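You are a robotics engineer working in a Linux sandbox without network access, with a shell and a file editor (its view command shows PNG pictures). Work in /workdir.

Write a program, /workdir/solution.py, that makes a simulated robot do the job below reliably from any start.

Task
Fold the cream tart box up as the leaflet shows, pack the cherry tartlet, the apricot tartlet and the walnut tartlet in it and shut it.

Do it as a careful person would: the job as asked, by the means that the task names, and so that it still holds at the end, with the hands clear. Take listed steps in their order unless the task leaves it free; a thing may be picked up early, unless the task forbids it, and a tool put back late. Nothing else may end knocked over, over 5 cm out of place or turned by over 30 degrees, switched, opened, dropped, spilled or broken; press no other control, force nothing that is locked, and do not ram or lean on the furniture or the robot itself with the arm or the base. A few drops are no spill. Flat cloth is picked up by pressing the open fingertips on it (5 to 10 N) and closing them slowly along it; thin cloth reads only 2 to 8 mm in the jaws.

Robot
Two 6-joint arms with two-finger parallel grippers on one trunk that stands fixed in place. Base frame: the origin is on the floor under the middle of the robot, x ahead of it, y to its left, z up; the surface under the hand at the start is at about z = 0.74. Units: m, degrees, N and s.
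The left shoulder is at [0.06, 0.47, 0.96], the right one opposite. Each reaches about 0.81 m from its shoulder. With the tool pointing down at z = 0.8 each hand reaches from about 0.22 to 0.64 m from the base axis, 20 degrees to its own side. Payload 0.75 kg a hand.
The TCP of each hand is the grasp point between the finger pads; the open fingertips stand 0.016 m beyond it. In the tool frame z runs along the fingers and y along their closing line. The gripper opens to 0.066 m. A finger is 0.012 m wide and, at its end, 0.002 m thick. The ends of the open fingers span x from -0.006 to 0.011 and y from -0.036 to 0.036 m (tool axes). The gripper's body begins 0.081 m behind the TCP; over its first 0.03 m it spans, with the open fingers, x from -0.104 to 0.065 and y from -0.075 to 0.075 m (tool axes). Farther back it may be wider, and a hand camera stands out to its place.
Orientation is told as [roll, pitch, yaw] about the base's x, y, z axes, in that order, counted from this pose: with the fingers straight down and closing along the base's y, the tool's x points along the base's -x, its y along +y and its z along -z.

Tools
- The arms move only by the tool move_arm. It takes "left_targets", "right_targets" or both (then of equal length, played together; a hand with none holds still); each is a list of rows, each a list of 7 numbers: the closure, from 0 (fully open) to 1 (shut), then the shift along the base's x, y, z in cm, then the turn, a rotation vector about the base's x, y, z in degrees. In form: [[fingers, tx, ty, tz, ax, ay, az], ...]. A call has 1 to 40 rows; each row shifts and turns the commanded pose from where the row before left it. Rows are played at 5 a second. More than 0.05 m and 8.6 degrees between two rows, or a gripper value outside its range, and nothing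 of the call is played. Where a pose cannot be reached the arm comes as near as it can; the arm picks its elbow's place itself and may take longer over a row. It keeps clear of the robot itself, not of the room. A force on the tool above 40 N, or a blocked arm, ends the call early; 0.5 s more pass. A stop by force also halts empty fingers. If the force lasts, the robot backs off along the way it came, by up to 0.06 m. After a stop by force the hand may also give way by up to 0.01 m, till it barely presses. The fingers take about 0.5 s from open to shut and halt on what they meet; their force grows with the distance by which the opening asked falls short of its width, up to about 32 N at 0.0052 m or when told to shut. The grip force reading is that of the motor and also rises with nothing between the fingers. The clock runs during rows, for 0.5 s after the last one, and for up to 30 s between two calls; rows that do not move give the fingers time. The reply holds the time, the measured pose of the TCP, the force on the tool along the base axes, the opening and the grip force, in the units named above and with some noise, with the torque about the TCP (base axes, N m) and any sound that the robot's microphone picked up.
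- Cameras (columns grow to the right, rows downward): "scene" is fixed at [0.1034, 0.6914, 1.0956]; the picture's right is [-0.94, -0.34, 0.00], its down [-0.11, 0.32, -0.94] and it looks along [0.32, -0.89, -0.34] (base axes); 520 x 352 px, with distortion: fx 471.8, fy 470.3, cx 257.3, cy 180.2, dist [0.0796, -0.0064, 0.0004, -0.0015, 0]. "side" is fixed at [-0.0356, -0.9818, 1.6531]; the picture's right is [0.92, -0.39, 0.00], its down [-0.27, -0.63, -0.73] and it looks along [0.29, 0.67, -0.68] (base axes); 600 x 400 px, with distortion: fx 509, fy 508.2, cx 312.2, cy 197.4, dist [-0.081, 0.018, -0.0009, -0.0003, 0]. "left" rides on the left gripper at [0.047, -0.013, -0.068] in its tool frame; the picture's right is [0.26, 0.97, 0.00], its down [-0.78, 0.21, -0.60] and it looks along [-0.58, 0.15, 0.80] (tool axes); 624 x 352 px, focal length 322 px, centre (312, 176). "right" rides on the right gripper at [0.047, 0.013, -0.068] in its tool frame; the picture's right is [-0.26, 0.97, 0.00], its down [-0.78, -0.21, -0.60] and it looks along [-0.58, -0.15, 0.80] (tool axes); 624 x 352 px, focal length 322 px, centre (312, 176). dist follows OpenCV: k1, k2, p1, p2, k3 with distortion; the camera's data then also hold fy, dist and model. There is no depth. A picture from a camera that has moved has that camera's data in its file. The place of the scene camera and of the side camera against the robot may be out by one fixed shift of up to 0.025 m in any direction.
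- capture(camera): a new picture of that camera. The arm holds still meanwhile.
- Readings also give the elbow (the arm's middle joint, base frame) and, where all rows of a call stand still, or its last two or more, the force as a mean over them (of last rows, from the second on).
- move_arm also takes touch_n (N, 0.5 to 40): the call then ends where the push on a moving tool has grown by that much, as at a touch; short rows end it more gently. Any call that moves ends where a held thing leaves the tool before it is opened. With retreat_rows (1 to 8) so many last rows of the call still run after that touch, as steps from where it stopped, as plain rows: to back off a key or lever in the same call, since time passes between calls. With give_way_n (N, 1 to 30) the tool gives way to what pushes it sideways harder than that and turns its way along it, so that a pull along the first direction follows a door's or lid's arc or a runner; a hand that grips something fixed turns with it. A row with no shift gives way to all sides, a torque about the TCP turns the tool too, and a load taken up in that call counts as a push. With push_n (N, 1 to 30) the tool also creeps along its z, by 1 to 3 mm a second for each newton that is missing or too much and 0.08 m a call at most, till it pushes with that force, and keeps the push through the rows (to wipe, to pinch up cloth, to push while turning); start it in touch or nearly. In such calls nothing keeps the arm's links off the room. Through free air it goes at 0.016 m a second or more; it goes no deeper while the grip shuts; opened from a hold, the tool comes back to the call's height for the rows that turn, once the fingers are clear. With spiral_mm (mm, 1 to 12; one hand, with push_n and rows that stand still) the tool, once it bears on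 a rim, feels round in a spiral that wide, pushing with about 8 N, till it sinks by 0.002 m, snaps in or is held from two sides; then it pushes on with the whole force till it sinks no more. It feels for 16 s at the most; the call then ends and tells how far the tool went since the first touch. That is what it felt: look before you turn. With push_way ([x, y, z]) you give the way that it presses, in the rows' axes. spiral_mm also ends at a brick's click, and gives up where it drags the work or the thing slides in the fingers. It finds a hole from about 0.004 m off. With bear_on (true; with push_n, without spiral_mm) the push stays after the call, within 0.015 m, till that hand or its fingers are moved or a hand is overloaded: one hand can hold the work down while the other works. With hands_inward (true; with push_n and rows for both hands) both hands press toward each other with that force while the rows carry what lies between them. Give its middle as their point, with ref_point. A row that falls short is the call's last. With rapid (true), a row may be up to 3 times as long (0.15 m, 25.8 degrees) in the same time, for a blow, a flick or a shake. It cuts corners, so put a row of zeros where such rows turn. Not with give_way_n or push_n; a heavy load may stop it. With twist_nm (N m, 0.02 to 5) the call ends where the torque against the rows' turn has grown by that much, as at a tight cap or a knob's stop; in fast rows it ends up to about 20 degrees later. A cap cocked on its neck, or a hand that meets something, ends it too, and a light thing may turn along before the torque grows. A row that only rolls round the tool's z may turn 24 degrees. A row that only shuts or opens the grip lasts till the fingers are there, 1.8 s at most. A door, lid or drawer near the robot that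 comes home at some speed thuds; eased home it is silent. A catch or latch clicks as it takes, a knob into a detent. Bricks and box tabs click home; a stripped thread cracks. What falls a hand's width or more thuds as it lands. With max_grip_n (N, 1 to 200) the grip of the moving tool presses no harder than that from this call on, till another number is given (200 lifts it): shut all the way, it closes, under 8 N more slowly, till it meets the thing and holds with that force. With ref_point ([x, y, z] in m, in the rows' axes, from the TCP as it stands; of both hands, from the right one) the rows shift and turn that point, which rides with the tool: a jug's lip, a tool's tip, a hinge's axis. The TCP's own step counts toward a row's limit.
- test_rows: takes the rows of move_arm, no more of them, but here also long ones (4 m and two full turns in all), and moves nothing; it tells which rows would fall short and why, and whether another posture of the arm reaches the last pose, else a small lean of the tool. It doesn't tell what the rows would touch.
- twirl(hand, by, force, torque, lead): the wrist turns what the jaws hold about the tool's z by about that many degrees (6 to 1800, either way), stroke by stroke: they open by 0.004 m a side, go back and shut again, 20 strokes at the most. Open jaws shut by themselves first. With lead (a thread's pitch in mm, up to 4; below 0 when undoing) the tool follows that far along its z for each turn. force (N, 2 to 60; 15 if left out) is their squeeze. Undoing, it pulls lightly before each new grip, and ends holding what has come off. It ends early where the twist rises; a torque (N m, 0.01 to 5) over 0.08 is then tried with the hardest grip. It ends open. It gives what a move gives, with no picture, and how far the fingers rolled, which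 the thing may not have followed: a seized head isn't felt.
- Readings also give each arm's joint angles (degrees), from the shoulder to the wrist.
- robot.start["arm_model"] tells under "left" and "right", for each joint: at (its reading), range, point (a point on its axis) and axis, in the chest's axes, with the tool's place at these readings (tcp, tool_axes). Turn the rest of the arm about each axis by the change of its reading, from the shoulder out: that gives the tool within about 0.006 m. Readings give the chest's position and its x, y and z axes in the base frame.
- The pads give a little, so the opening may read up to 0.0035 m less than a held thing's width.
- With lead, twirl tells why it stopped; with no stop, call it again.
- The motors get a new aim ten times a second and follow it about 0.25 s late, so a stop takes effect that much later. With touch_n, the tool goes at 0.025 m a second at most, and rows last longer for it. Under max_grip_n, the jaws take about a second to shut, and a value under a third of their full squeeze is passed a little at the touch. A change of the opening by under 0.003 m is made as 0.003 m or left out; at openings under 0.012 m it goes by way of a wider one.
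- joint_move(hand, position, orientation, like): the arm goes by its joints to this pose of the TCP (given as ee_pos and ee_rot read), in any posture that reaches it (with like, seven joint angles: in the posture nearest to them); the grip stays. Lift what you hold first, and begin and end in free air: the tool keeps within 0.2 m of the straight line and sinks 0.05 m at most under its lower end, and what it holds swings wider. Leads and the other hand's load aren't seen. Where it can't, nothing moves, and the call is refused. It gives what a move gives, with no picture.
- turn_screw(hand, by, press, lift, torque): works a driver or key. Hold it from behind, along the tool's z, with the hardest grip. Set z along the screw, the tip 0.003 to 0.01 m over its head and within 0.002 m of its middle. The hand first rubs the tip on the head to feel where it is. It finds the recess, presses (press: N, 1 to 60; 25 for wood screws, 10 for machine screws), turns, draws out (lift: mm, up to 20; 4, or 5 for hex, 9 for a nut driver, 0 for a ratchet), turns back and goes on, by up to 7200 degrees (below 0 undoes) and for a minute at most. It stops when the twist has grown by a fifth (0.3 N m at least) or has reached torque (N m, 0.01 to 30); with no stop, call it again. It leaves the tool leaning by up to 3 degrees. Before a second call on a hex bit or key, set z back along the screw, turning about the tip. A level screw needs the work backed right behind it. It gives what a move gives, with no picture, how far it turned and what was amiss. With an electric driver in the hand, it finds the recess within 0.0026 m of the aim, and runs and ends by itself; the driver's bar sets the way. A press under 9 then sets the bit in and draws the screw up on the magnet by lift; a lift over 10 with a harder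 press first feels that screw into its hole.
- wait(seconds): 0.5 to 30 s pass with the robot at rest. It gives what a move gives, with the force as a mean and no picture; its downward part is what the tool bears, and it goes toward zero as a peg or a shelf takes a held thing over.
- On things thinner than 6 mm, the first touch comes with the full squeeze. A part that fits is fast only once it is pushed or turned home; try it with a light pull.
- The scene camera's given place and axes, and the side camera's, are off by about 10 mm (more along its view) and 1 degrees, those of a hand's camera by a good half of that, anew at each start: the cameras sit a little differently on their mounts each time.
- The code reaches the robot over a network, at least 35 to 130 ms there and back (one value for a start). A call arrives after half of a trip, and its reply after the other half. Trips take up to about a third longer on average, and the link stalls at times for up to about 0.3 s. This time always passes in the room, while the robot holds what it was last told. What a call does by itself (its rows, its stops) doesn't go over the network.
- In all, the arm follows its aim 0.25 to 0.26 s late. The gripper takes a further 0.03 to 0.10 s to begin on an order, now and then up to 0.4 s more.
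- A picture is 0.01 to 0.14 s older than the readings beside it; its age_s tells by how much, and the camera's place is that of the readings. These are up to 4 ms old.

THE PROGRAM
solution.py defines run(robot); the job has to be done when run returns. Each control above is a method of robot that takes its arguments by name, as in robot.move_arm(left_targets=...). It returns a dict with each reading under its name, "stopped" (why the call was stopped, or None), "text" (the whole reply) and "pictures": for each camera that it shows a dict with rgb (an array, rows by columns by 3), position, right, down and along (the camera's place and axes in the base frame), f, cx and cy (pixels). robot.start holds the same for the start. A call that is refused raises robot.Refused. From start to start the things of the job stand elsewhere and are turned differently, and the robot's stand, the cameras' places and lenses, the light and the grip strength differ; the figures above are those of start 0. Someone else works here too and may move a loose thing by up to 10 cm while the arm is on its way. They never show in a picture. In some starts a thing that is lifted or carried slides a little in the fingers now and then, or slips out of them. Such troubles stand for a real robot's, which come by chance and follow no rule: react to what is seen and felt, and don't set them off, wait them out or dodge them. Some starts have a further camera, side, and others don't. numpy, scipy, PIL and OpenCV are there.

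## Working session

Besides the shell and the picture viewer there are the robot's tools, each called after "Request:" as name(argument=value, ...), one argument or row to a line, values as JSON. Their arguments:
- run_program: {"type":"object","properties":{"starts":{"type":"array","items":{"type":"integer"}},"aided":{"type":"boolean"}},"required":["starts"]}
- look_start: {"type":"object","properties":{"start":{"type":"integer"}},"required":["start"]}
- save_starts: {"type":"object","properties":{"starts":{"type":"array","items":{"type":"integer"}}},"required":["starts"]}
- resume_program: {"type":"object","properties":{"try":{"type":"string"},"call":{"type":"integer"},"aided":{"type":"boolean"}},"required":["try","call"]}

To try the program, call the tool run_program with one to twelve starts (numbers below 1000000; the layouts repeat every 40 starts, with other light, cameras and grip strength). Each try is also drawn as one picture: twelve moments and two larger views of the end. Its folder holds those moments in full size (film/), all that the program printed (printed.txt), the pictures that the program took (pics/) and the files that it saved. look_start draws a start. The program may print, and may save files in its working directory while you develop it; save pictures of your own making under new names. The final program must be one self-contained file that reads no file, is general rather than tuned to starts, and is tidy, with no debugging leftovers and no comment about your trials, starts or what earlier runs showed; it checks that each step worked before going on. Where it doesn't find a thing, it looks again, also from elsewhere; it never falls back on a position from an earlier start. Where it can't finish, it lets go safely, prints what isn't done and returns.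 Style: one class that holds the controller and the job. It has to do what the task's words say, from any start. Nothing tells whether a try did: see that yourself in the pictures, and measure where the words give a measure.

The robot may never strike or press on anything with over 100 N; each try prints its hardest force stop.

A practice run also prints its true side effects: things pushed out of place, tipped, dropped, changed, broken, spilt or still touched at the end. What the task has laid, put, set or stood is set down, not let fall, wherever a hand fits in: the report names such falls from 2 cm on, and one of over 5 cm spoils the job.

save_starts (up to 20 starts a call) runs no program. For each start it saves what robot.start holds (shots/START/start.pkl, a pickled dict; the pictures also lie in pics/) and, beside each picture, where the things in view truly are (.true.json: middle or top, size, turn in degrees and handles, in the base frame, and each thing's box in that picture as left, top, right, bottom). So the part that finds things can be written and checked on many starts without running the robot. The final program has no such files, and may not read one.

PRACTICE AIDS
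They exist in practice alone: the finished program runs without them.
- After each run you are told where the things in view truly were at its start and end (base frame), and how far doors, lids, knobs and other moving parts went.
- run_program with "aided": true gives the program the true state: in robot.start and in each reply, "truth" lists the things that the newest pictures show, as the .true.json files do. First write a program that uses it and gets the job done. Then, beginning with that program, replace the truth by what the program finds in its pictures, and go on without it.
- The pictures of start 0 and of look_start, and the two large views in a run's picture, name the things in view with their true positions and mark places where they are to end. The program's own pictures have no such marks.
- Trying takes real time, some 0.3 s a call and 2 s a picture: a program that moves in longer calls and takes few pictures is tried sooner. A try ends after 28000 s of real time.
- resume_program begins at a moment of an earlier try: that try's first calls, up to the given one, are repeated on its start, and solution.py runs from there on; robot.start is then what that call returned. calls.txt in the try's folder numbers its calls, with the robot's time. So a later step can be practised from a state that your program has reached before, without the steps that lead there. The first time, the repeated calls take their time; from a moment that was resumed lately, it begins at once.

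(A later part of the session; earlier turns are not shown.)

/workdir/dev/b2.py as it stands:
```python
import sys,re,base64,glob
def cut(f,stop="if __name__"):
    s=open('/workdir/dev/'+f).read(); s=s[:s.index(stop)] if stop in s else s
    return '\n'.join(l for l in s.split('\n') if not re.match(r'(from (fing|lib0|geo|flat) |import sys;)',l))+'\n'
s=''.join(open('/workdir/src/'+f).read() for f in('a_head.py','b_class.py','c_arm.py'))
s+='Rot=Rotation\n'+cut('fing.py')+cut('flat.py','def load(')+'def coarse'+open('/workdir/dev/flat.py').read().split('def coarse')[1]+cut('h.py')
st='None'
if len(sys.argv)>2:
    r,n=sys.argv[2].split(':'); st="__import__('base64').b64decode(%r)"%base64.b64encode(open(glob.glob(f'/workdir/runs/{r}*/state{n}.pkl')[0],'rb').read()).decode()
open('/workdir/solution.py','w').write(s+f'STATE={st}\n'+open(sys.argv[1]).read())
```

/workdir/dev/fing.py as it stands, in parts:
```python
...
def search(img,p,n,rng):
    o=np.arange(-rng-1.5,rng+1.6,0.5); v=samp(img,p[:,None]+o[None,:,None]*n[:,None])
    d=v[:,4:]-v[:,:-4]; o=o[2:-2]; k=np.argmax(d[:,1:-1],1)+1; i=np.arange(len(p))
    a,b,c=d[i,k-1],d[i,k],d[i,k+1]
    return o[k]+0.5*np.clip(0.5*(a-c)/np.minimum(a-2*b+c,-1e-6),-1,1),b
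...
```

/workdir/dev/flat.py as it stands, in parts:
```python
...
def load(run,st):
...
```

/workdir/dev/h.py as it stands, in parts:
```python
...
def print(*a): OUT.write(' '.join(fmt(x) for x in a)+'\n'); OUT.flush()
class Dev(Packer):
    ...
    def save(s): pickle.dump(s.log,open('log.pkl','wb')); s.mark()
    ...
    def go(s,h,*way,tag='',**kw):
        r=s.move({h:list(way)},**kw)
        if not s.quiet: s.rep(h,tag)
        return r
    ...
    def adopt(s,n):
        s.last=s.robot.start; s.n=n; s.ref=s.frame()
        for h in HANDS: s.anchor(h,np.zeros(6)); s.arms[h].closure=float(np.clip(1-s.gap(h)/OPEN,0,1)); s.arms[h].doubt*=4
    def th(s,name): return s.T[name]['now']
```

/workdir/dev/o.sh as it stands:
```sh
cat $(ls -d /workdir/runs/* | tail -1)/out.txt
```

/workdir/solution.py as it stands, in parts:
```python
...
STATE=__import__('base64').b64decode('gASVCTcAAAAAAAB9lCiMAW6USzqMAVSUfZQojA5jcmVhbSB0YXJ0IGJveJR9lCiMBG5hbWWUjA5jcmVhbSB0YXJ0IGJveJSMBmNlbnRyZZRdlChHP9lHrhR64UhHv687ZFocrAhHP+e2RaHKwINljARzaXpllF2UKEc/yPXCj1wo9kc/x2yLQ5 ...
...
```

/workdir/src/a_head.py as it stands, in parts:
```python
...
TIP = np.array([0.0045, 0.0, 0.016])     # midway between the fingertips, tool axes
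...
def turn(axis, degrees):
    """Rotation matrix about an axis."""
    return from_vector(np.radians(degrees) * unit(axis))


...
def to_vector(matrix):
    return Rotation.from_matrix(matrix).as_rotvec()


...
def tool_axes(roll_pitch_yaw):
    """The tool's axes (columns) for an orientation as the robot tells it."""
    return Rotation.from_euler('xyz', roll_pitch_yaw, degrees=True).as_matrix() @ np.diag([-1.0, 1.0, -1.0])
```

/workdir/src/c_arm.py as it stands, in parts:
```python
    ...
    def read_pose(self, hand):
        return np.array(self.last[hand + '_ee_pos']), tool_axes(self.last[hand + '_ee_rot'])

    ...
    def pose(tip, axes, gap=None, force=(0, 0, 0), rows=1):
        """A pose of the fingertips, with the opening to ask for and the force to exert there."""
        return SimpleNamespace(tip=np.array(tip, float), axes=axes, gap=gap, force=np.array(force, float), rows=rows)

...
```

View /workdir/v/a.png

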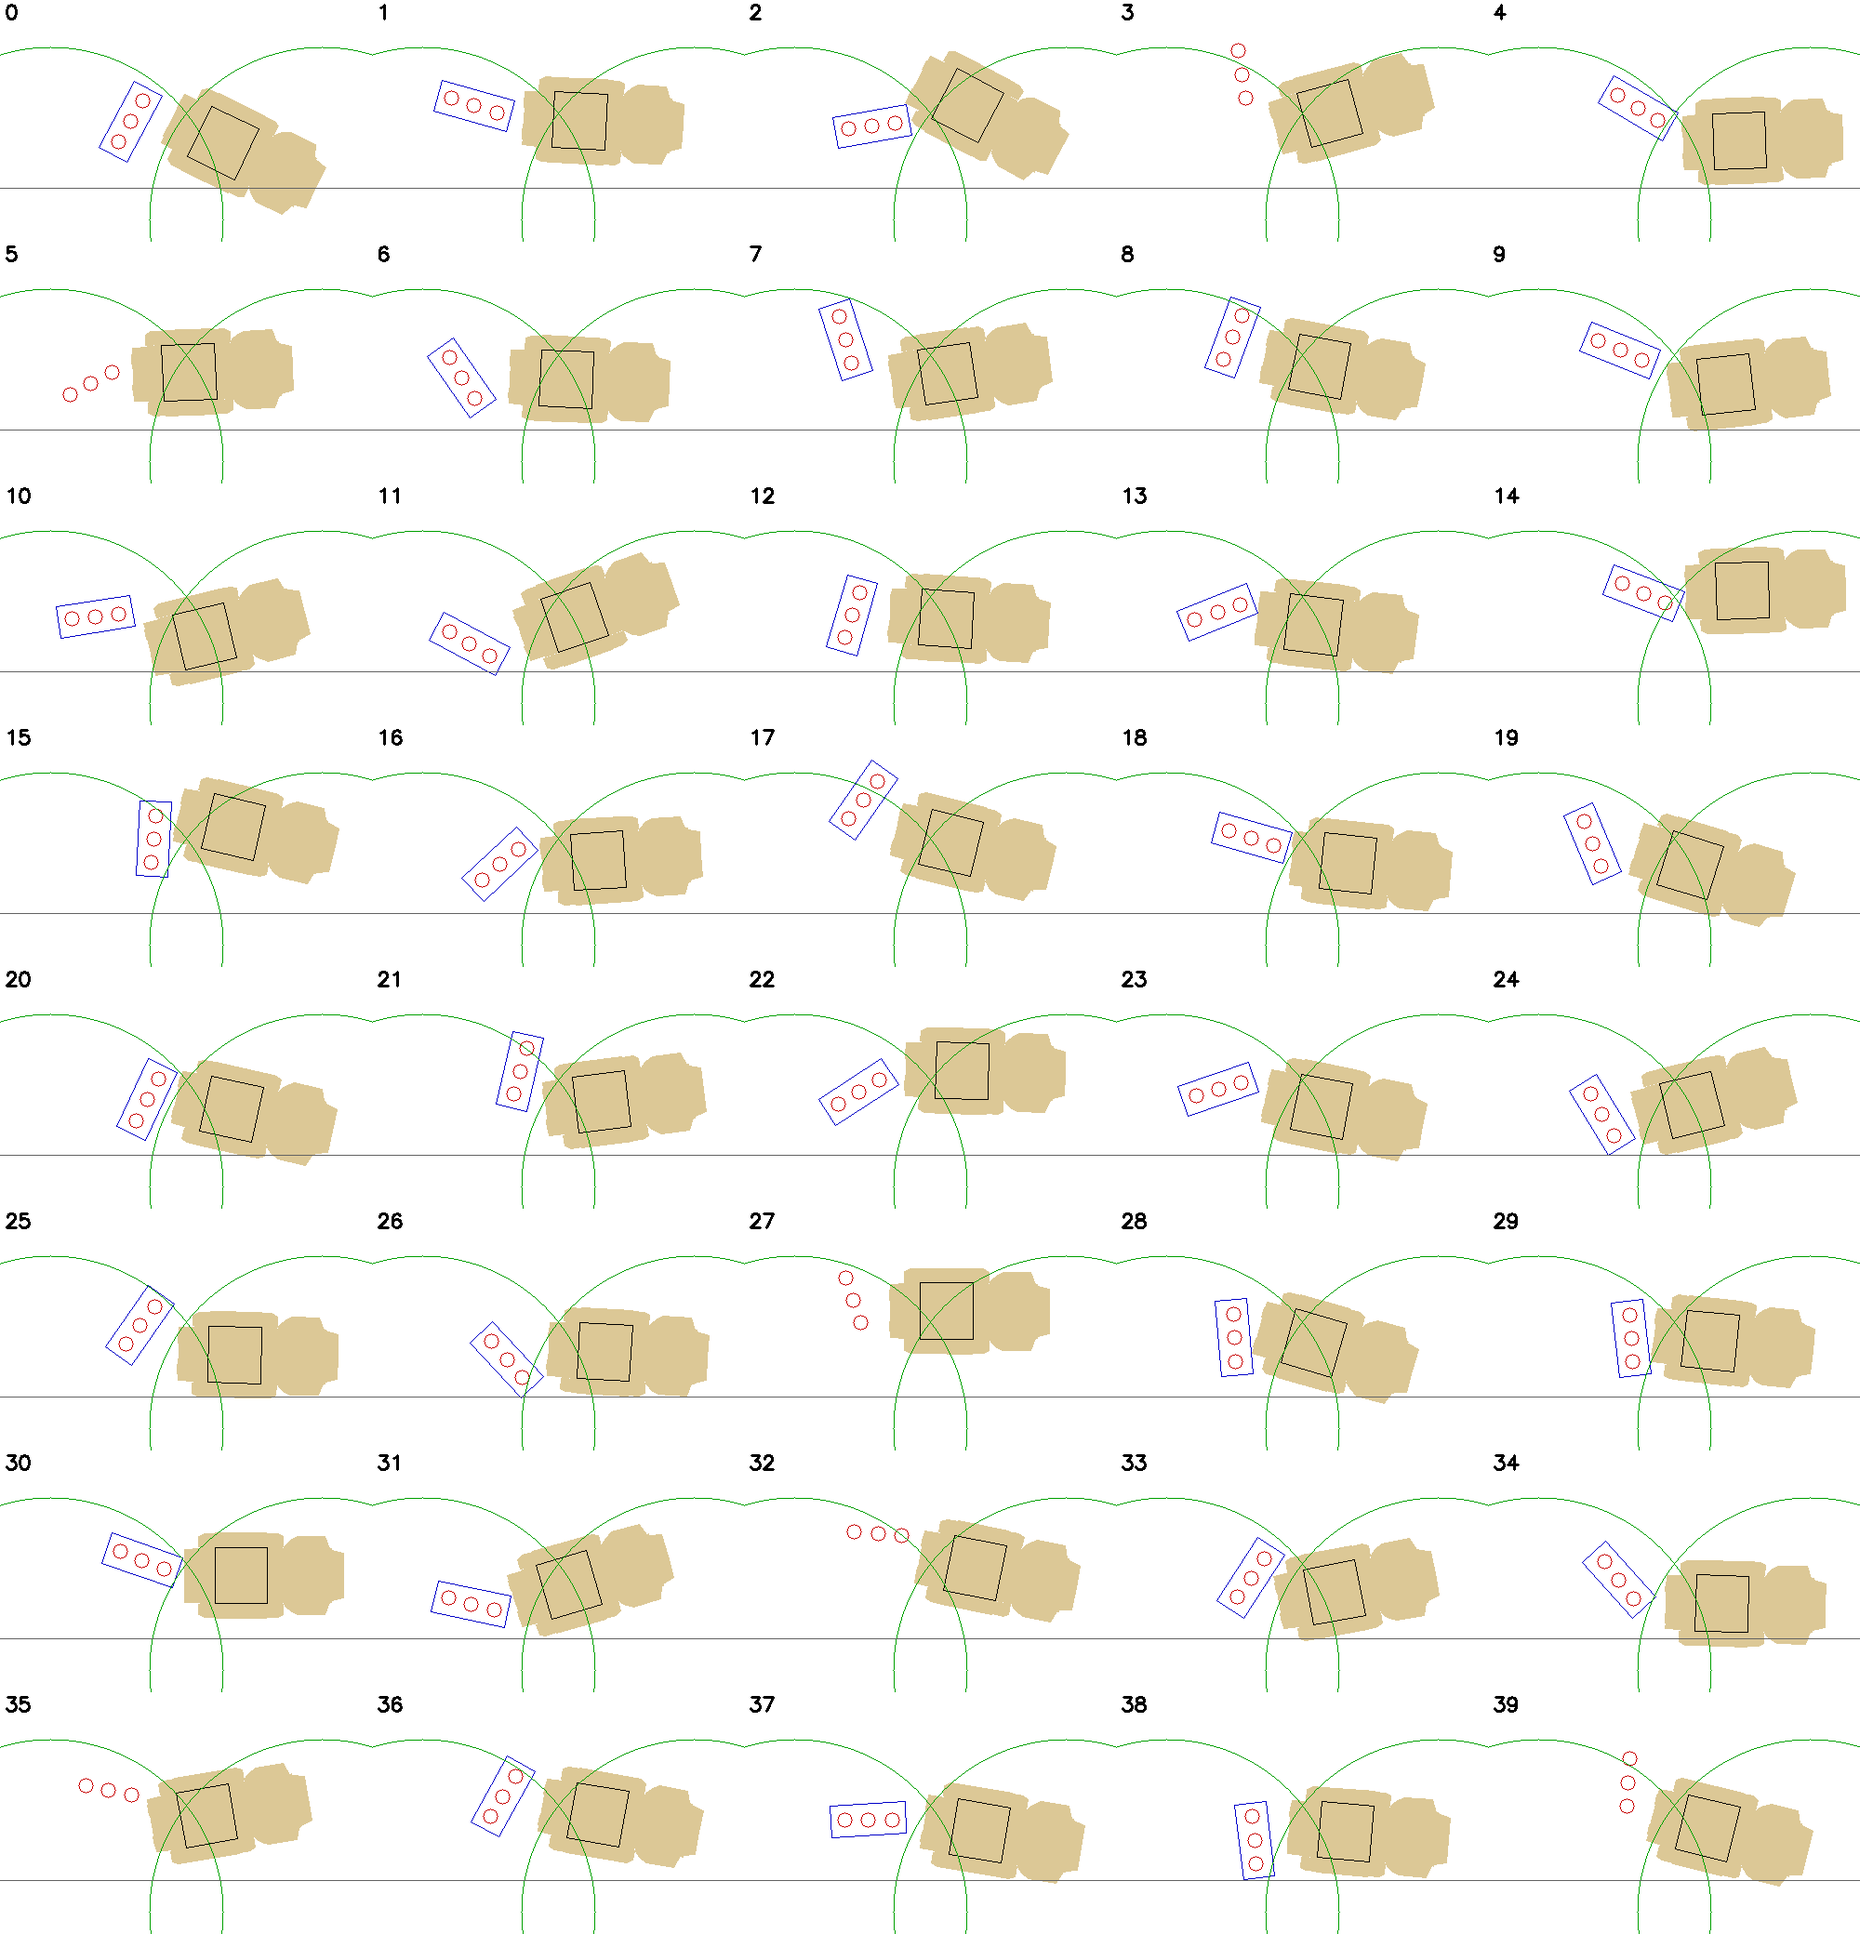

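```bash
cd /workdir && ls runs/015_start8; cat runs/015_start8/out.txt | sed -n 18,42p; cat > dev/e10.py <<'E'
def run(robot):
    c=Dev(robot,STATE); P=c.P_; k=dict(hold=1,free=True); h='right'; c.adopt(26)
    c.go('left',P(30,60,3,0,-35,f=(0,0,-12)),P(30,60,3,0,-35,f=(-4,0,-20),n=2),hold=1)
    def Q(u,z,lean=-5,v=-30,**k): return P(u,v,z,90,0,lean,gap=66,side=1,**k)
    c.go(h,Q(-158,25,n=2),Q(-156,8,n=3),**k)
    c.go(h,Q(-156,0,f=(0,0,-5),n=3),hold=1)
    c.go(h,Q(-148,0,f=(3,0,-5),n=2),Q(-148,0,f=(12,0,-5),n=3),hold=1)
    for th in(0,4,8,12,16,22,30,40):
        t=np.radians(th); N=12 if th<20 else 8; c.go(h,Q(-97.5-50.4*np.cos(t)-1.5*np.sin(t),1.5+50.4*np.sin(t)-1.5*np.cos(t),f=(N,0,0),n=2),hold=1)
        if th>10 and c.th('right side')<2: break
    c.save()
E
python3 dev/b2.py dev/e10.py 015:20
```

```text
calls.txt
film
film.png
log.pkl
out.txt
pics
printed.txt
solution.py
state20.pkl
state26.pkl
state27.pkl
state29.pkl
state51.pkl
look left 0.18 161 [-0.1 1.7 -4.8 -0.5 -0.6 -0.2]
19  l [0 120 89] e [0.5 0.1 -1.2] [0 0 0] F [-5 2 1] g 65.9 0.1   | [0 0 1] 169.0  
look left 0.15 215 [-2.6 0.3 0.3 0.2 0.4 0]
MARK 20
21  l [32 58 12] e [1.6 -1.7 0.4] [0 0 0] F [-6 4 4] g 0.0 26.1   | [0 0 1] 169.0  
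24  l [29 61 12] e [-0.5 1 -0.3] [0 0 0] F [7 -4 -4] g 0.0 26.2   | [0 0 1] 169.0  
25  l [30 61 3] e [0.4 1.4 0.2] [0 0 -1] F [-4 2 15] g 0.0 25.4   | [0 0 1] 169.0  
MARK 26
27  r [-122 -33 10] e [1.6 -3.2 -0.9] [0 0 0] F [1 -1 2] g 65.9 0.0   | [0 0 1] 169.0  
MARK 27
28  r [-121 -30 3] e [1.9 0.5 0.4] [0 0 0] F [0 -5 4] g 65.9 0.0   | [0 0 1] 169.0  
29  r [-111 -32 3] e [3.6 -2 0.5] [-1 0 1] F [-9 -7 4] g 65.9 0.3   | [2 0 1] 170.0  
MARK 29
30  r [-109 -32 6] e [5.8 -2.5 -1.4] [-1 -1 1] F [-4 6 -5] g 65.9 0.1   | [4 1 1] 170.0  rs=2
31  r [-109 -34 9] e [5.7 -3.8 -2.2] [-1 -1 1] F [-4 6 -6] g 65.9 0.0   | [5 1 1] 171.0  rs=6
32  r [-90 -34 23] e [22.1 -3.7 2.3] [0 -1 -1] F [0 0 -3] g 65.9 0.1   | [5 0 1] 171.0  
33  r [-91 -32 31] e [18.3 -2 2.9] [0 -1 0] F [-1 -1 -2] g 65.9 0.0   | [5 0 1] 171.0  
34  r [-90 -31 38] e [14 -1.2 2.6] [0 -1 0] F [-2 -1 -4] g 65.9 0.1   | [5 0 1] 171.0  
35  r [-91 -28 36] e [0.7 1.5 0.8] [0 0 0] F [-2 -6 1] g 65.9 0.1   | [5 0 1] 171.0  
36  r [-80 -29 37] e [1.9 0.6 1.8] [0 0 0] F [-2 -7 1] g 65.9 0.2   | [5 0 1] 171.0  
37  r [-71 -29 35] e [0.7 1.2 -0.2] [0 0 0] F [-2 -6 0] g 65.9 0.1   | [5 0 1] 171.0  
38  r [-63 -29 36] e [1.8 0.6 0.8] [0 0 0] F [-2 -5 1] g 65.9 0.0   | [5 0 1] 171.0  
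41  r [-115 -30 35] e [1.7 0.2 0.2] [0 0 0] F [2 6 -3] g 65.9 0.0   | [5 0 1] 171.0  
42  r [-51 -31 34] e [1.4 -0.6 0.9] [0 0 0] F [-2 -6 1] g 65.9 0.1   | [5 0 1] 171.0  
43  r [-101 -30 35] e [1.5 0.1 2.3] [0 0 0] F [3 6 -2] g 65.9 0.1   | [5 0 1] 171.0  
```

Request:
resume_program(
  try="015_start8",
  call=26,
  aided=true,
)

```text
start 8: the program ran to its end; ended at 51 s after 8 calls; force stops 0; side effects: tart box is still touched; picture: runs/020_start8/film.png
truly, at the start (base frame, m): cream tart box middle [0.391, -0.061, 0.741], turned 169.0 degrees; cherry tartlet middle [0.416, 0.274, 0.754], turned -110.0 degrees; cream tart box inside top [0.391, -0.063, 0.743], turned 169.0 degrees; apricot tartlet middle [0.492, 0.242, 0.754], turned -70.0 degrees; walnut tartlet middle [0.567, 0.21, 0.754], turned -30.0 degrees; cream tart box right side middle [0.271, -0.039, 0.741], turned to 0.0 degrees (shut 90.0, open 0.0); cream tart box back wall middle [0.37, -0.176, 0.741], turned to -0.0 degrees (shut 90.0, open 0.0); black baking tray middle [0.492, 0.242, 0.746], turned -110.0 degrees; cream tart box right back ear middle [0.25, -0.153, 0.741], turned to 0.0 degrees (shut 90.0, open 0.0); cream tart box inner wall middle [0.423, 0.109, 0.741], turned to 0.0 degrees (shut 90.0, open 0.0); cream tart box front wall middle [0.413, 0.054, 0.741], turned to -0.0 degrees (shut 90.0, open 0.0); cream tart box right front ear middle [0.292, 0.077, 0.741], turned to -0.0 degrees (shut 90.0, open 0.0); cream tart box left side middle [0.512, -0.083, 0.741], turned to 0.0 degrees (shut 90.0, open 0.0); cream tart box wall top middle [0.418, 0.082, 0.741], turned to -0.0 degrees (shut 90.0, open 0.0); cream tart box left back ear middle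 [0.491, -0.198, 0.741], turned to 0.0 degrees (shut 90.0, open 0.0); cream tart box lid middle [0.35, -0.285, 0.741], turned to 0.0 degrees (shut 90.0, open 0.0)
truly, at the end (base frame, m): cream tart box middle [0.391, -0.061, 0.741], turned 169.0 degrees; cherry tartlet middle [0.416, 0.274, 0.754], turned -110.0 degrees; cream tart box inside top [0.391, -0.063, 0.743], turned 169.0 degrees; apricot tartlet middle [0.492, 0.242, 0.754], turned -70.0 degrees; walnut tartlet middle [0.567, 0.21, 0.754], turned -30.0 degrees; cream tart box front wall middle [0.413, 0.054, 0.741], turned to 0.0 degrees (shut 90.0, open 0.0); cream tart box right side middle [0.271, -0.039, 0.741], turned to -0.0 degrees (shut 90.0, open 0.0); cream tart box wall top middle [0.418, 0.082, 0.742], turned to -0.0 degrees (shut 90.0, open 0.0); cream tart box right back ear middle [0.25, -0.153, 0.742], turned to 0.0 degrees (shut 90.0, open 0.0); cream tart box left front ear middle [0.533, 0.032, 0.741], turned to 0.0 degrees (shut 90.0, open 0.0); cream tart box inner wall middle [0.423, 0.109, 0.742], turned to -0.0 degrees (shut 90.0, open 0.0); cream tart box back wall middle [0.37, -0.176, 0.741], turned to 0.0 degrees (shut 90.0, open 0.0); cream tart box left side middle [0.512, -0.083, 0.741], turned to 0.0 degrees (shut 90.0, open 0.0); cream tart box right front ear middle [0.292, 0.077, 0.742], turned to 0.0 degrees (shut 90.0, open 0.0); cream tart box right lid wing middle [0.238, -0.268, 0.742], turned to -0.0 degrees (shut 90.0, open 0.0); cream tart box left back ear middle [0.49, -0.198, 0.741], turned to 0.0 degrees (shut 90.0, open 0.0)
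truly, parts that move: cream tart box right side turns from 90 (shut) to 0 (open) degrees: 0 at the start, 0 to 0 on the way, -0 at the end; cream tart box back wall turns from 90 (shut) to 0 (open) degrees: -0 at the start, -0 to -0 on the way, 0 at the end; cream tart box right back ear turns from 90 (shut) to 0 (open) degrees: 0 at the start, 0 to 0 on the way, 0 at the end; cream tart box inner wall turns from 90 (shut) to 0 (open) degrees: 0 at the start, 0 to 0 on the way, -0 at the end; cream tart box front wall turns from 90 (shut) to 0 (open) degrees: -0 at the start, -0 to -0 on the way, 0 at the end; cream tart box right front ear turns from 90 (shut) to 0 (open) degrees: -0 at the start, -0 to -0 on the way, 0 at the end; cream tart box left side turns from 90 (shut) to 0 (open) degrees: 0 at the start, 0 to 0 on the way, 0 at the end; cream tart box wall top turns from 90 (shut) to 0 (open) degrees: -0 at the start, -0 to -0 on the way, -0 at the end
```

```bash
cd /workdir && sh dev/o.sh
```

```text
27  l [31 61 3] e [0.7 1.3 -0.2] [1 -1 -1] F [-4 4 38] g 0.0 25.6   | [0 0 1] 169.0  
28  r [-121 -33 11] e [2.2 -2.8 0.1] [0 0 0] F [-1 -5 1] g 65.9 0.0   | [0 0 1] 169.0  
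29  r [-123 -29 8] e [-0.2 1 4.6] [0 0 0] F [-1 -4 2] g 65.9 0.1   | [0 0 1] 169.0  
30  r [-69 -44 9] e [46.2 -13.7 6.2] [-1 -3 -1] F [-2 -5 1] g 65.9 0.1   | [0 0 1] 169.0  
31  r [-69 -43 8] e [46 -13.1 5.5] [0 -3 -2] F [2 3 0] g 65.9 0.0   | [0 0 1] 169.0  
32  r [-69 -39 18] e [46.2 -8.9 11.5] [0 -3 -2] F [0 -2 -4] g 65.9 0.0   | [0 0 1] 169.0  
33  r [-69 -40 20] e [46.1 -10.2 10.4] [0 -3 -2] F [2 4 -3] g 65.9 0.0   | [0 0 1] 169.0  
34  r [-69 -41 24] e [45.5 -11 10.4] [0 -3 -1] F [1 5 -2] g 65.9 0.0   | [0 0 1] 169.0  
MARK 34
```

```bash
cd /workdir && sed -i 's/; c.adopt(26)//' dev/e10.py && python3 dev/b2.py dev/e10.py 015:26
```

```text
(no output)
```

Request:
resume_program(
  try="015_start8",
  call=26,
  aided=true,
)

```text
start 8: the program ran to its end; ended at 51 s after 8 calls; force stops 0; side effects: tart box is still touched; picture: runs/021_start8/film.png
truly, at the start (base frame, m): cream tart box middle [0.391, -0.061, 0.741], turned 169.0 degrees; cherry tartlet middle [0.416, 0.274, 0.754], turned -110.0 degrees; cream tart box inside top [0.391, -0.063, 0.743], turned 169.0 degrees; apricot tartlet middle [0.492, 0.242, 0.754], turned -70.0 degrees; walnut tartlet middle [0.567, 0.21, 0.754], turned -30.0 degrees; cream tart box right side middle [0.271, -0.039, 0.741], turned to 0.0 degrees (shut 90.0, open 0.0); cream tart box back wall middle [0.37, -0.176, 0.741], turned to -0.0 degrees (shut 90.0, open 0.0); black baking tray middle [0.492, 0.242, 0.746], turned -110.0 degrees; cream tart box right back ear middle [0.25, -0.153, 0.741], turned to 0.0 degrees (shut 90.0, open 0.0); cream tart box inner wall middle [0.423, 0.109, 0.741], turned to 0.0 degrees (shut 90.0, open 0.0); cream tart box front wall middle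 [0.413, 0.054, 0.741], turned to -0.0 degrees (shut 90.0, open 0.0); cream tart box right front ear middle [0.292, 0.077, 0.741], turned to -0.0 degrees (shut 90.0, open 0.0); cream tart box left side middle [0.512, -0.083, 0.741], turned to 0.0 degrees (shut 90.0, open 0.0); cream tart box wall top middle [0.418, 0.082, 0.741], turned to -0.0 degrees (shut 90.0, open 0.0); cream tart box left back ear middle [0.491, -0.198, 0.741], turned to 0.0 degrees (shut 90.0, open 0.0); cream tart box lid middle [0.35, -0.285, 0.741], turned to 0.0 degrees (shut 90.0, open 0.0)
truly, at the end (base frame, m): cream tart box middle [0.391, -0.06, 0.741], turned 170.0 degrees; cherry tartlet middle [0.416, 0.274, 0.754], turned -110.0 degrees; cream tart box inside top [0.39, -0.062, 0.743], turned 170.0 degrees; apricot tartlet middle [0.492, 0.242, 0.754], turned -70.0 degrees; walnut tartlet middle [0.567, 0.21, 0.754], turned -30.0 degrees; cream tart box front wall middle [0.412, 0.054, 0.742], turned to 0.0 degrees (shut 90.0, open 0.0); cream tart box right side middle [0.27, -0.038, 0.742], turned to 0.0 degrees (shut 90.0, open 0.0); cream tart box wall top middle [0.417, 0.082, 0.742], turned to -0.0 degrees (shut 90.0, open 0.0); cream tart box right back ear middle [0.249, -0.152, 0.742], turned to 0.0 degrees (shut 90.0, open 0.0); cream tart box left front ear middle [0.532, 0.033, 0.742], turned to 0.0 degrees (shut 90.0, open 0.0); cream tart box back wall middle [0.369, -0.175, 0.741], turned to 0.0 degrees (shut 90.0, open 0.0); cream tart box inner wall middle [0.422, 0.11, 0.742], turned to -0.0 degrees (shut 90.0, open 0.0); cream tart box left side middle [0.511, -0.083, 0.742], turned to 0.0 degrees (shut 90.0, open 0.0); cream tart box right front ear middle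 [0.292, 0.077, 0.742], turned to 0.0 degrees (shut 90.0, open 0.0); cream tart box right lid wing middle [0.238, -0.268, 0.742], turned to 0.0 degrees (shut 90.0, open 0.0); cream tart box lid middle [0.349, -0.285, 0.741], turned to -0.0 degrees (shut 90.0, open 0.0)
truly, parts that move: cream tart box right side turns from 90 (shut) to 0 (open) degrees: 0 at the start, 0 to 0 on the way, 0 at the end; cream tart box back wall turns from 90 (shut) to 0 (open) degrees: -0 at the start, -0 to -0 on the way, 0 at the end; cream tart box right back ear turns from 90 (shut) to 0 (open) degrees: 0 at the start, 0 to 0 on the way, 0 at the end; cream tart box inner wall turns from 90 (shut) to 0 (open) degrees: 0 at the start, 0 to 0 on the way, -0 at the end; cream tart box front wall turns from 90 (shut) to 0 (open) degrees: -0 at the start, -0 to -0 on the way, 0 at the end; cream tart box right front ear turns from 90 (shut) to 0 (open) degrees: -0 at the start, -0 to -0 on the way, 0 at the end; cream tart box left side turns from 90 (shut) to 0 (open) degrees: 0 at the start, 0 to 0 on the way, 0 at the end; cream tart box wall top turns from 90 (shut) to 0 (open) degrees: -0 at the start, -0 to -0 on the way, -0 at the end
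```

```bash
cd /workdir && sh dev/o.sh
```

```text
27  l [29 62 2] e [-0.5 1.9 -0.7] [1 0 0] F [7 -3 22] g 0.0 25.6   | [0 0 1] 170.0  
28  r [-120 -29 12] e [2.9 1.2 1.3] [0 0 0] F [-2 -6 2] g 65.9 0.1   | [0 1 1] 170.0  
29  r [-121 -31 8] e [2.1 -0.8 4.6] [0 0 0] F [0 1 2] g 65.9 0.1   | [0 1 1] 170.0  
30  r [-67 -43 10] e [48.6 -13.3 6.7] [0 -3 -1] F [-2 -3 1] g 65.9 0.0   | [0 1 1] 170.0  
31  r [-66 -43 10] e [48.6 -12.5 6.8] [0 -3 -2] F [1 0 0] g 65.9 0.0   | [0 1 1] 170.0  
32  r [-67 -41 17] e [48.1 -10.7 10.4] [0 -3 -1] F [1 3 -4] g 65.9 0.1   | [0 1 1] 170.0  
33  r [-67 -43 18] e [47.3 -13.3 8.4] [-1 -3 -2] F [0 0 -4] g 65.9 0.0   | [0 1 1] 170.0  
34  r [-67 -43 23] e [47 -12.8 9.7] [0 -3 -2] F [-1 1 -3] g 65.9 0.1   | [0 1 1] 170.0  
MARK 34
```

```bash
cd /workdir && python3 - <<'E'
import pickle,numpy as np
for r,ns in(('021_start8',(28,29,30)),('015_start8',(27,28))):
    log=pickle.load(open(f'runs/{r}/log.pkl','rb'))
    for e in log:
        if e['n'] in ns and e['name']!='start':
            print(r,e['n'],np.round(np.sum(e['kw']['right_targets'],0),2),len(e['kw']['right_targets'])); print('  ',[l for l in e['L']['text'].split('\n') if not l.startswith('left') and 'truth' not in l][:12])
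E
```

```text
021_start8 28 [  0.    -1.97  23.92 -18.71   1.12  -4.27  -0.08] 14
   ['clock: 43.7', 'right_ee_pos: [0.2642, -0.0597, 0.766]', 'right_ee_rot: [-6.1, -1.5, 79.5]', 'right_contact_force: [-2.9, -5.3, 1.9]', 'right_ft_torque: [-0.08, 0.08, -0.01]', 'right_finger_gap: 0.0659', 'right_grasp_force: 0.1', 'right_joint angles: [66.0, 36.4, 0.0, 95.8, -8.0, 45.2, -8.0]', 'right_elbow: [0.152, -0.2641, 1.166]', "right joints allow a turn about the tool's z of: [180.0, -160.0]", 'chest position: [-0.0001, -0.0001, 0.9602]', 'chest axes: [[1.0, 0.0, 0.0002], [0.0, 1.0, 0.0001], [-0.0002, -0.0001, 1.0]]']
021_start8 29 [ 0.   -1.   -0.89 -1.82 -1.66  0.87  0.34] 4
   ['clock: 44.6', 'right_ee_pos: [0.2635, -0.0613, 0.7615]', 'right_ee_rot: [-6.1, -1.6, 79.3]', 'right_contact_force: [0.3, 0.8, 1.7]', 'right_ft_torque: [-0.08, 0.04, 0.02]', 'right_finger_gap: 0.0659', 'right_grasp_force: 0.1', 'right_joint angles: [66.0, 36.7, 0.0, 96.4, -8.0, 44.3, -7.6]', 'right_elbow: [0.152, -0.2629, 1.165]', "right hand out of reach, approached as far as the arm can: row 2 (row 2: the arm would meet the robot's body; short by 0.004 m and 0.0 degrees)", "right joints allow a turn about the tool's z of: [150.0, -10.0]", 'chest position: [-0.0001, -0.0001, 0.9602]']
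021_start8 30 [ 0.    5.81 -1.59  0.81 -0.05 -3.44 -1.33] 6
   ['clock: 46.4', 'right_ee_pos: [0.3141, -0.0826, 0.7638]', 'right_ee_rot: [-9.3, -1.1, 78.3]', 'right_contact_force: [-2.5, -2.9, 1.4]', 'right_ft_torque: [-0.06, 0.06, -0.06]', 'right_finger_gap: 0.0659', 'right_grasp_force: 0.0', 'right_joint angles: [60.4, 37.0, 0.0, 95.6, -12.3, 44.2, -9.3]', 'right_elbow: [0.1729, -0.272, 1.1642]', "right joints allow a turn about the tool's z of: [180.0, -160.0]", 'chest position: [-0.0001, -0.0001, 0.9602]', 'chest axes: [[1.0, 0.0, 0.0002], [0.0, 1.0, 0.0001], [-0.0002, -0.0001, 1.0]]']
015_start8 27 [  0.    -2.67  23.41 -19.17   0.1   -3.83   0.48] 14
   ['clock: 42.3', 'right_ee_pos: [0.2622, -0.0636, 0.7635]', 'right_ee_rot: [-6.3, -1.4, 79.4]', 'right_contact_force: [0.9, -0.9, 2.0]', 'right_ft_torque: [-0.1, 0.06, 0.03]', 'right_finger_gap: 0.0659', 'right_grasp_force: 0.0', 'right_joint angles: [66.1, 36.1, 0.0, 97.0, -8.3, 44.4, -7.5]', 'right_elbow: [0.1509, -0.264, 1.167]', "right joints allow a turn about the tool's z of: [150.0, -10.0]", 'chest position: [-0.0001, -0.0, 0.9602]', 'chest axes: [[1.0, 0.0, 0.0003], [0.0, 1.0, 0.0], [-0.0003, 0.0, 1.0]]']
015_start8 28 [ 0.    0.15  0.66 -0.56  0.7  -0.21 -0.  ] 4
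   ['clock: 43.7', 'right_ee_pos: [0.263, -0.0598, 0.7571]', 'right_ee_rot: [-6.3, -1.3, 79.4]', 'right_contact_force: [-1.2, -4.5, 3.6]', 'right_ft_torque: [-0.11, 0.13, 0.08]', 'right_finger_gap: 0.0659', 'right_grasp_force: 0.0', 'right_joint angles: [66.2, 37.5, 0.0, 95.9, -8.4, 44.2, -7.3]', 'right_elbow: [0.153, -0.26, 1.1618]', "right joints allow a turn about the tool's z of: [180.0, -160.0]", 'chest position: [-0.0001, -0.0, 0.9602]', 'chest axes: [[1.0, 0.0, 0.0003], [0.0, 1.0, 0.0], [-0.0003, 0.0, 1.0]]']
```

```bash
cd /workdir && cat > dev/e11.py <<'E'
def run(robot):
    import re
    c=Dev(robot); h='right'
    c.go('left',c.pose([0.3,0.45,1.05],tool_axes([0,0,0])),hold=1)
    def first(rot,x,y):
        R=tool_axes(rot); p0,R0=c.read_pose(h); top=np.array([x,y,0.90])-R@TIP
        rows=[[0,*(100*(top-p0)),*np.degrees(to_vector(R@R0.T))]]+[[0,0,0,-0.5,0,0,0]]*39
        r=robot.test_rows(right_targets=[[float(v) for v in w] for w in rows]); return r
    r=first([0,0,90],0.22,-0.1); print(r['text'][:1500]); print([k for k in r])
    r=first([0,0,90],0.42,-0.1); print(r['text'][:500])
E
python3 dev/b2.py dev/e11.py
```

```text
(no output)
```

Request:
run_program(
  starts=[8],
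  aided=true,
)

```text
start 8: the program ran to its end; ended at 2 s after 3 calls; force stops 0; side effects: none; picture: runs/022_start8/film.png
truly, at the start (base frame, m): cream tart box middle [0.391, -0.061, 0.741], turned 169.0 degrees; cherry tartlet middle [0.416, 0.274, 0.754], turned -110.0 degrees; cream tart box inside top [0.391, -0.063, 0.743], turned 169.0 degrees; apricot tartlet middle [0.492, 0.242, 0.754], turned -70.0 degrees; walnut tartlet middle [0.567, 0.21, 0.754], turned -30.0 degrees; cream tart box right side middle [0.271, -0.039, 0.741], turned to 0.0 degrees (shut 90.0, open 0.0); cream tart box back wall middle [0.37, -0.176, 0.741], turned to -0.0 degrees (shut 90.0, open 0.0); black baking tray middle [0.492, 0.242, 0.746], turned -110.0 degrees; cream tart box right back ear middle [0.25, -0.153, 0.741], turned to 0.0 degrees (shut 90.0, open 0.0); cream tart box inner wall middle [0.423, 0.109, 0.741], turned to 0.0 degrees (shut 90.0, open 0.0); cream tart box front wall middle [0.413, 0.054, 0.741], turned to -0.0 degrees (shut 90.0, open 0.0); cream tart box right front ear middle [0.292, 0.077, 0.741], turned to -0.0 degrees (shut 90.0, open 0.0); cream tart box left side middle [0.512, -0.083, 0.741], turned to 0.0 degrees (shut 90.0, open 0.0); cream tart box wall top middle [0.418, 0.082, 0.741], turned to -0.0 degrees (shut 90.0, open 0.0); cream tart box left back ear middle [0.491, -0.198, 0.741], turned to 0.0 degrees (shut 90.0, open 0.0); cream tart box lid middle [0.35, -0.285, 0.741], turned to 0.0 degrees (shut 90.0, open 0.0)
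truly, at the end (base frame, m): cream tart box middle [0.391, -0.061, 0.741], turned 169.0 degrees; cherry tartlet middle [0.416, 0.274, 0.754], turned -110.0 degrees; cream tart box inside top [0.391, -0.063, 0.743], turned 169.0 degrees; apricot tartlet middle [0.492, 0.242, 0.754], turned -70.0 degrees; walnut tartlet middle [0.567, 0.21, 0.754], turned -30.0 degrees; cream tart box right side middle [0.271, -0.039, 0.741], turned to 0.0 degrees (shut 90.0, open 0.0); cream tart box back wall middle [0.37, -0.176, 0.741], turned to -0.0 degrees (shut 90.0, open 0.0); cream tart box right back ear middle [0.25, -0.153, 0.741], turned to 0.0 degrees (shut 90.0, open 0.0); cream tart box front wall middle [0.413, 0.054, 0.741], turned to -0.0 degrees (shut 90.0, open 0.0); cream tart box right front ear middle [0.292, 0.077, 0.741], turned to -0.0 degrees (shut 90.0, open 0.0); cream tart box left side middle [0.512, -0.083, 0.741], turned to 0.0 degrees (shut 90.0, open 0.0); cream tart box wall top middle [0.418, 0.082, 0.741], turned to -0.0 degrees (shut 90.0, open 0.0); cream tart box left back ear middle [0.491, -0.198, 0.741], turned to 0.0 degrees (shut 90.0, open 0.0); cream tart box inner wall middle [0.423, 0.109, 0.741], turned to 0.0 degrees (shut 90.0, open 0.0); cream tart box lid middle [0.35, -0.285, 0.741], turned to 0.0 degrees (shut 90.0, open 0.0); cream tart box left front ear middle [0.533, 0.032, 0.741], turned to -0.0 degrees (shut 90.0, open 0.0)
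truly, parts that move: cream tart box right side turns from 90 (shut) to 0 (open) degrees: 0 at the start, 0 to 0 on the way, 0 at the end; cream tart box back wall turns from 90 (shut) to 0 (open) degrees: -0 at the start, -0 to -0 on the way, -0 at the end; cream tart box right back ear turns from 90 (shut) to 0 (open) degrees: 0 at the start, 0 to 0 on the way, 0 at the end; cream tart box inner wall turns from 90 (shut) to 0 (open) degrees: 0 at the start, 0 to 0 on the way, 0 at the end; cream tart box front wall turns from 90 (shut) to 0 (open) degrees: -0 at the start, -0 to -0 on the way, -0 at the end; cream tart box right front ear turns from 90 (shut) to 0 (open) degrees: -0 at the start, -0 to -0 on the way, -0 at the end; cream tart box left side turns from 90 (shut) to 0 (open) degrees: 0 at the start, 0 to 0 on the way, 0 at the end; cream tart box wall top turns from 90 (shut) to 0 (open) degrees: -0 at the start, -0 to -0 on the way, -0 at the end
```

```bash
cd /workdir && sh dev/o.sh
```

```text
1  l [-187 484 306] e [-2.7 -1.3 -3.6] [0 1 0] F [4 -1 1] g 65.9 0.0   | [0 0 1] 169.0  
right hand would fall short: row 21, 22, 23, 24, 25, 26, 27, 28, 29, 30, 31, 32, 33, 34, 35, 36, 37, 38, 39, 40 (row 21: the arm would meet the robot's body; short by 0.005 m and 0.0 degrees; no clear posture reaches the last pose from here; it does with the tool turned by [0.0, 30.0, 0.0] degrees about the base axes)
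['stopped', 'text', 'right hand would fall short', 'truth', 'pictures']
every row is in reach
```

```bash
cd /workdir && cat > dev/e11.py <<'E'
def run(robot):
    import re
    c=Dev(robot); h='right'; res=[]
    c.go('left',c.pose([0.3,0.45,1.05],tool_axes([0,0,0])),hold=1)
    def first(R,x,y):
        p0,R0=c.read_pose(h); top=np.array([x,y,0.875])-R@TIP
        rows=[[0,*(100*(top-p0)),*np.degrees(to_vector(R@R0.T))]]+[[0,0,0,-0.4,0,0,0]]*39
        t=robot.test_rows(right_targets=[[float(v) for v in w] for w in rows])['text']
        m=re.search(r'\(row (\d+): ([^;]*); short by ([\d.]+)',t)
        if not m: return '-'
        z=875-4*(int(m.group(1))-1)+1000*float(m.group(3))-740; res.append((R,x,y,int(m.group(1)),m.group(2),float(m.group(3))))
        return '%d%s'%(z,'' if 'body' in m.group(2) else '?')
    xs=np.arange(0.16,0.321,0.02); print('x',xs)
    for y in(-0.1,):
        for yaw in(90,-90,0,180):
            for lean in(0,15,30): print(y,yaw,lean,*[first(turn(Y,lean)@tool_axes([0,0,yaw]),x,y) for x in xs])
    for y in(-0.35,0.05): print(y,90,0,*[first(tool_axes([0,0,90]),x,y) for x in xs])
    pickle.dump(res,open('keep.pkl','wb'))
E
python3 dev/b2.py dev/e11.py
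```

```text
(no output)
```

Request:
run_program(
  starts=[8],
)

```text
start 8: the program crashed; ended at 0 s after 0 calls; force stops 0; side effects: none; picture: runs/023_start8/film.png
truly, at the start (base frame, m): cream tart box middle [0.391, -0.061, 0.741], turned 169.0 degrees; cherry tartlet middle [0.416, 0.274, 0.754], turned -110.0 degrees; cream tart box inside top [0.391, -0.063, 0.743], turned 169.0 degrees; apricot tartlet middle [0.492, 0.242, 0.754], turned -70.0 degrees; walnut tartlet middle [0.567, 0.21, 0.754], turned -30.0 degrees; cream tart box right side middle [0.271, -0.039, 0.741], turned to 0.0 degrees (shut 90.0, open 0.0); cream tart box back wall middle [0.37, -0.176, 0.741], turned to -0.0 degrees (shut 90.0, open 0.0); black baking tray middle [0.492, 0.242, 0.746], turned -110.0 degrees; cream tart box right back ear middle [0.25, -0.153, 0.741], turned to 0.0 degrees (shut 90.0, open 0.0); cream tart box inner wall middle [0.423, 0.109, 0.741], turned to 0.0 degrees (shut 90.0, open 0.0); cream tart box front wall middle [0.413, 0.054, 0.741], turned to -0.0 degrees (shut 90.0, open 0.0); cream tart box right front ear middle [0.292, 0.077, 0.741], turned to -0.0 degrees (shut 90.0, open 0.0); cream tart box left side middle [0.512, -0.083, 0.741], turned to 0.0 degrees (shut 90.0, open 0.0); cream tart box wall top middle [0.418, 0.082, 0.741], turned to -0.0 degrees (shut 90.0, open 0.0); cream tart box left back ear middle [0.491, -0.198, 0.741], turned to 0.0 degrees (shut 90.0, open 0.0); cream tart box lid middle [0.35, -0.285, 0.741], turned to 0.0 degrees (shut 90.0, open 0.0)
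truly, at the end (base frame, m): cream tart box middle [0.391, -0.061, 0.741], turned 169.0 degrees; cherry tartlet middle [0.416, 0.274, 0.754], turned -110.0 degrees; cream tart box inside top [0.391, -0.063, 0.743], turned 169.0 degrees; apricot tartlet middle [0.492, 0.242, 0.754], turned -70.0 degrees; walnut tartlet middle [0.567, 0.21, 0.754], turned -30.0 degrees; cream tart box right side middle [0.271, -0.039, 0.741], turned to 0.0 degrees (shut 90.0, open 0.0); cream tart box back wall middle [0.37, -0.176, 0.741], turned to -0.0 degrees (shut 90.0, open 0.0); black baking tray middle [0.492, 0.242, 0.746], turned -110.0 degrees; cream tart box right back ear middle [0.25, -0.153, 0.741], turned to 0.0 degrees (shut 90.0, open 0.0); cream tart box inner wall middle [0.423, 0.109, 0.741], turned to 0.0 degrees (shut 90.0, open 0.0); cream tart box front wall middle [0.413, 0.054, 0.741], turned to -0.0 degrees (shut 90.0, open 0.0); cream tart box right front ear middle [0.292, 0.077, 0.741], turned to -0.0 degrees (shut 90.0, open 0.0); cream tart box left side middle [0.512, -0.083, 0.741], turned to 0.0 degrees (shut 90.0, open 0.0); cream tart box wall top middle [0.418, 0.082, 0.741], turned to -0.0 degrees (shut 90.0, open 0.0); cream tart box left back ear middle [0.491, -0.198, 0.741], turned to 0.0 degrees (shut 90.0, open 0.0); cream tart box lid middle [0.35, -0.285, 0.741], turned to 0.0 degrees (shut 90.0, open 0.0)
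truly, parts that move: cream tart box right side turns from 90 (shut) to 0 (open) degrees: 0 at the start, 0 to 0 on the way, 0 at the end; cream tart box back wall turns from 90 (shut) to 0 (open) degrees: -0 at the start, -0 to -0 on the way, -0 at the end; cream tart box right back ear turns from 90 (shut) to 0 (open) degrees: 0 at the start, 0 to 0 on the way, 0 at the end; cream tart box inner wall turns from 90 (shut) to 0 (open) degrees: 0 at the start, 0 to 0 on the way, 0 at the end; cream tart box front wall turns from 90 (shut) to 0 (open) degrees: -0 at the start, -0 to -0 on the way, -0 at the end; cream tart box right front ear turns from 90 (shut) to 0 (open) degrees: -0 at the start, -0 to -0 on the way, -0 at the end; cream tart box left side turns from 90 (shut) to 0 (open) degrees: 0 at the start, 0 to 0 on the way, 0 at the end; cream tart box wall top turns from 90 (shut) to 0 (open) degrees: -0 at the start, -0 to -0 on the way, -0 at the end
Traceback (most recent call last):
  File "solution.py", line 384, in run
    c=Dev(robot); h='right'; res=[]
  File "solution.py", line 333, in __init__
    if not state: s.ref=s.frame()
                        ~~~~~~~^^
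  File "solution.py", line 346, in frame
    T=s.T; b=T['cream tart box']; y0=b['yaw']-180; y0=(y0+180)%360-180
             ~^^^^^^^^^^^^^^^^^^
KeyError: 'cream tart box'
```

```bash
cd /workdir && sh dev/o.sh; tail -3 $(ls -d runs/* | tail -1)/printed.txt
```

```text
    T=s.T; b=T['cream tart box']; y0=b['yaw']-180; y0=(y0+180)%360-180
             ~^^^^^^^^^^^^^^^^^^
KeyError: 'cream tart box'
```

Request:
run_program(
  starts=[8],
  aided=true,
)

```text
start 8: the program ran to its end; ended at 8 s after 127 calls; force stops 0; side effects: none; picture: runs/024_start8/film.png
truly, at the start (base frame, m): cream tart box middle [0.391, -0.061, 0.741], turned 169.0 degrees; cherry tartlet middle [0.416, 0.274, 0.754], turned -110.0 degrees; cream tart box inside top [0.391, -0.063, 0.743], turned 169.0 degrees; apricot tartlet middle [0.492, 0.242, 0.754], turned -70.0 degrees; walnut tartlet middle [0.567, 0.21, 0.754], turned -30.0 degrees; cream tart box right side middle [0.271, -0.039, 0.741], turned to 0.0 degrees (shut 90.0, open 0.0); cream tart box back wall middle [0.37, -0.176, 0.741], turned to -0.0 degrees (shut 90.0, open 0.0); black baking tray middle [0.492, 0.242, 0.746], turned -110.0 degrees; cream tart box right back ear middle [0.25, -0.153, 0.741], turned to 0.0 degrees (shut 90.0, open 0.0); cream tart box inner wall middle [0.423, 0.109, 0.741], turned to 0.0 degrees (shut 90.0, open 0.0); cream tart box front wall middle [0.413, 0.054, 0.741], turned to -0.0 degrees (shut 90.0, open 0.0); cream tart box right front ear middle [0.292, 0.077, 0.741], turned to -0.0 degrees (shut 90.0, open 0.0); cream tart box left side middle [0.512, -0.083, 0.741], turned to 0.0 degrees (shut 90.0, open 0.0); cream tart box wall top middle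 [0.418, 0.082, 0.741], turned to -0.0 degrees (shut 90.0, open 0.0); cream tart box left back ear middle [0.491, -0.198, 0.741], turned to 0.0 degrees (shut 90.0, open 0.0); cream tart box lid middle [0.35, -0.285, 0.741], turned to 0.0 degrees (shut 90.0, open 0.0)
truly, at the end (base frame, m): cream tart box middle [0.391, -0.061, 0.741], turned 169.0 degrees; cherry tartlet middle [0.416, 0.274, 0.754], turned -110.0 degrees; cream tart box inside top [0.391, -0.063, 0.743], turned 169.0 degrees; apricot tartlet middle [0.492, 0.242, 0.754], turned -70.0 degrees; walnut tartlet middle [0.567, 0.21, 0.754], turned -30.0 degrees; cream tart box right side middle [0.271, -0.039, 0.741], turned to 0.0 degrees (shut 90.0, open 0.0); cream tart box back wall middle [0.37, -0.176, 0.741], turned to -0.0 degrees (shut 90.0, open 0.0); cream tart box right back ear middle [0.25, -0.153, 0.741], turned to 0.0 degrees (shut 90.0, open 0.0); cream tart box front wall middle [0.413, 0.054, 0.741], turned to -0.0 degrees (shut 90.0, open 0.0); cream tart box right front ear middle [0.292, 0.077, 0.741], turned to -0.0 degrees (shut 90.0, open 0.0); cream tart box left side middle [0.512, -0.083, 0.741], turned to 0.0 degrees (shut 90.0, open 0.0); cream tart box wall top middle [0.418, 0.082, 0.741], turned to -0.0 degrees (shut 90.0, open 0.0); cream tart box left back ear middle [0.491, -0.198, 0.741], turned to 0.0 degrees (shut 90.0, open 0.0); cream tart box inner wall middle [0.423, 0.109, 0.741], turned to 0.0 degrees (shut 90.0, open 0.0); cream tart box lid middle [0.35, -0.285, 0.741], turned to 0.0 degrees (shut 90.0, open 0.0); cream tart box left front ear middle [0.533, 0.032, 0.741], turned to -0.0 degrees (shut 90.0, open 0.0)
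truly, parts that move: cream tart box right side turns from 90 (shut) to 0 (open) degrees: 0 at the start, 0 to 0 on the way, 0 at the end; cream tart box back wall turns from 90 (shut) to 0 (open) degrees: -0 at the start, -0 to -0 on the way, -0 at the end; cream tart box right back ear turns from 90 (shut) to 0 (open) degrees: 0 at the start, 0 to 0 on the way, 0 at the end; cream tart box inner wall turns from 90 (shut) to 0 (open) degrees: 0 at the start, 0 to 0 on the way, 0 at the end; cream tart box front wall turns from 90 (shut) to 0 (open) degrees: -0 at the start, -0 to -0 on the way, -0 at the end; cream tart box right front ear turns from 90 (shut) to 0 (open) degrees: -0 at the start, -0 to -0 on the way, -0 at the end; cream tart box left side turns from 90 (shut) to 0 (open) degrees: 0 at the start, 0 to 0 on the way, 0 at the end; cream tart box wall top turns from 90 (shut) to 0 (open) degrees: -0 at the start, -0 to -0 on the way, -0 at the end
```

```bash
cd /workdir && sh dev/o.sh
```

```text
1  l [-187 484 307] e [-2.3 -1.2 -3.1] [0 1 0] F [4 -1 2] g 65.9 0.0   | [0 0 1] 169.0  
x [0.16 0.18 0.2 0.22 0.24 0.26 0.28 0.3 0.32]
-0.1 90 0 85 85 85 65 -4 - - - -
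-0.1 90 15 77 77 77 - - - - - -
-0.1 90 30 69 69 69 - - - - - -
-0.1 -90 0 87 87 87 67 -2 - - - -
-0.1 -90 15 78 78 78 22 - - - - -
-0.1 -90 30 70 70 70 - - - - - -
-0.1 0 0 87 86 25 0 - - - - -
-0.1 0 15 88 85 -11 - - - - - -
-0.1 0 30 90 84 - - - - - - -
-0.1 180 0 87 87 41 - - - - - -
-0.1 180 15 88 85 - - - - - - -
-0.1 180 30 89 84 - - - - - - -
-0.35 90 0 85 85 85 65 -4 - - - -
0.05 90 0 85 85 85 65 -4 - - - -
```

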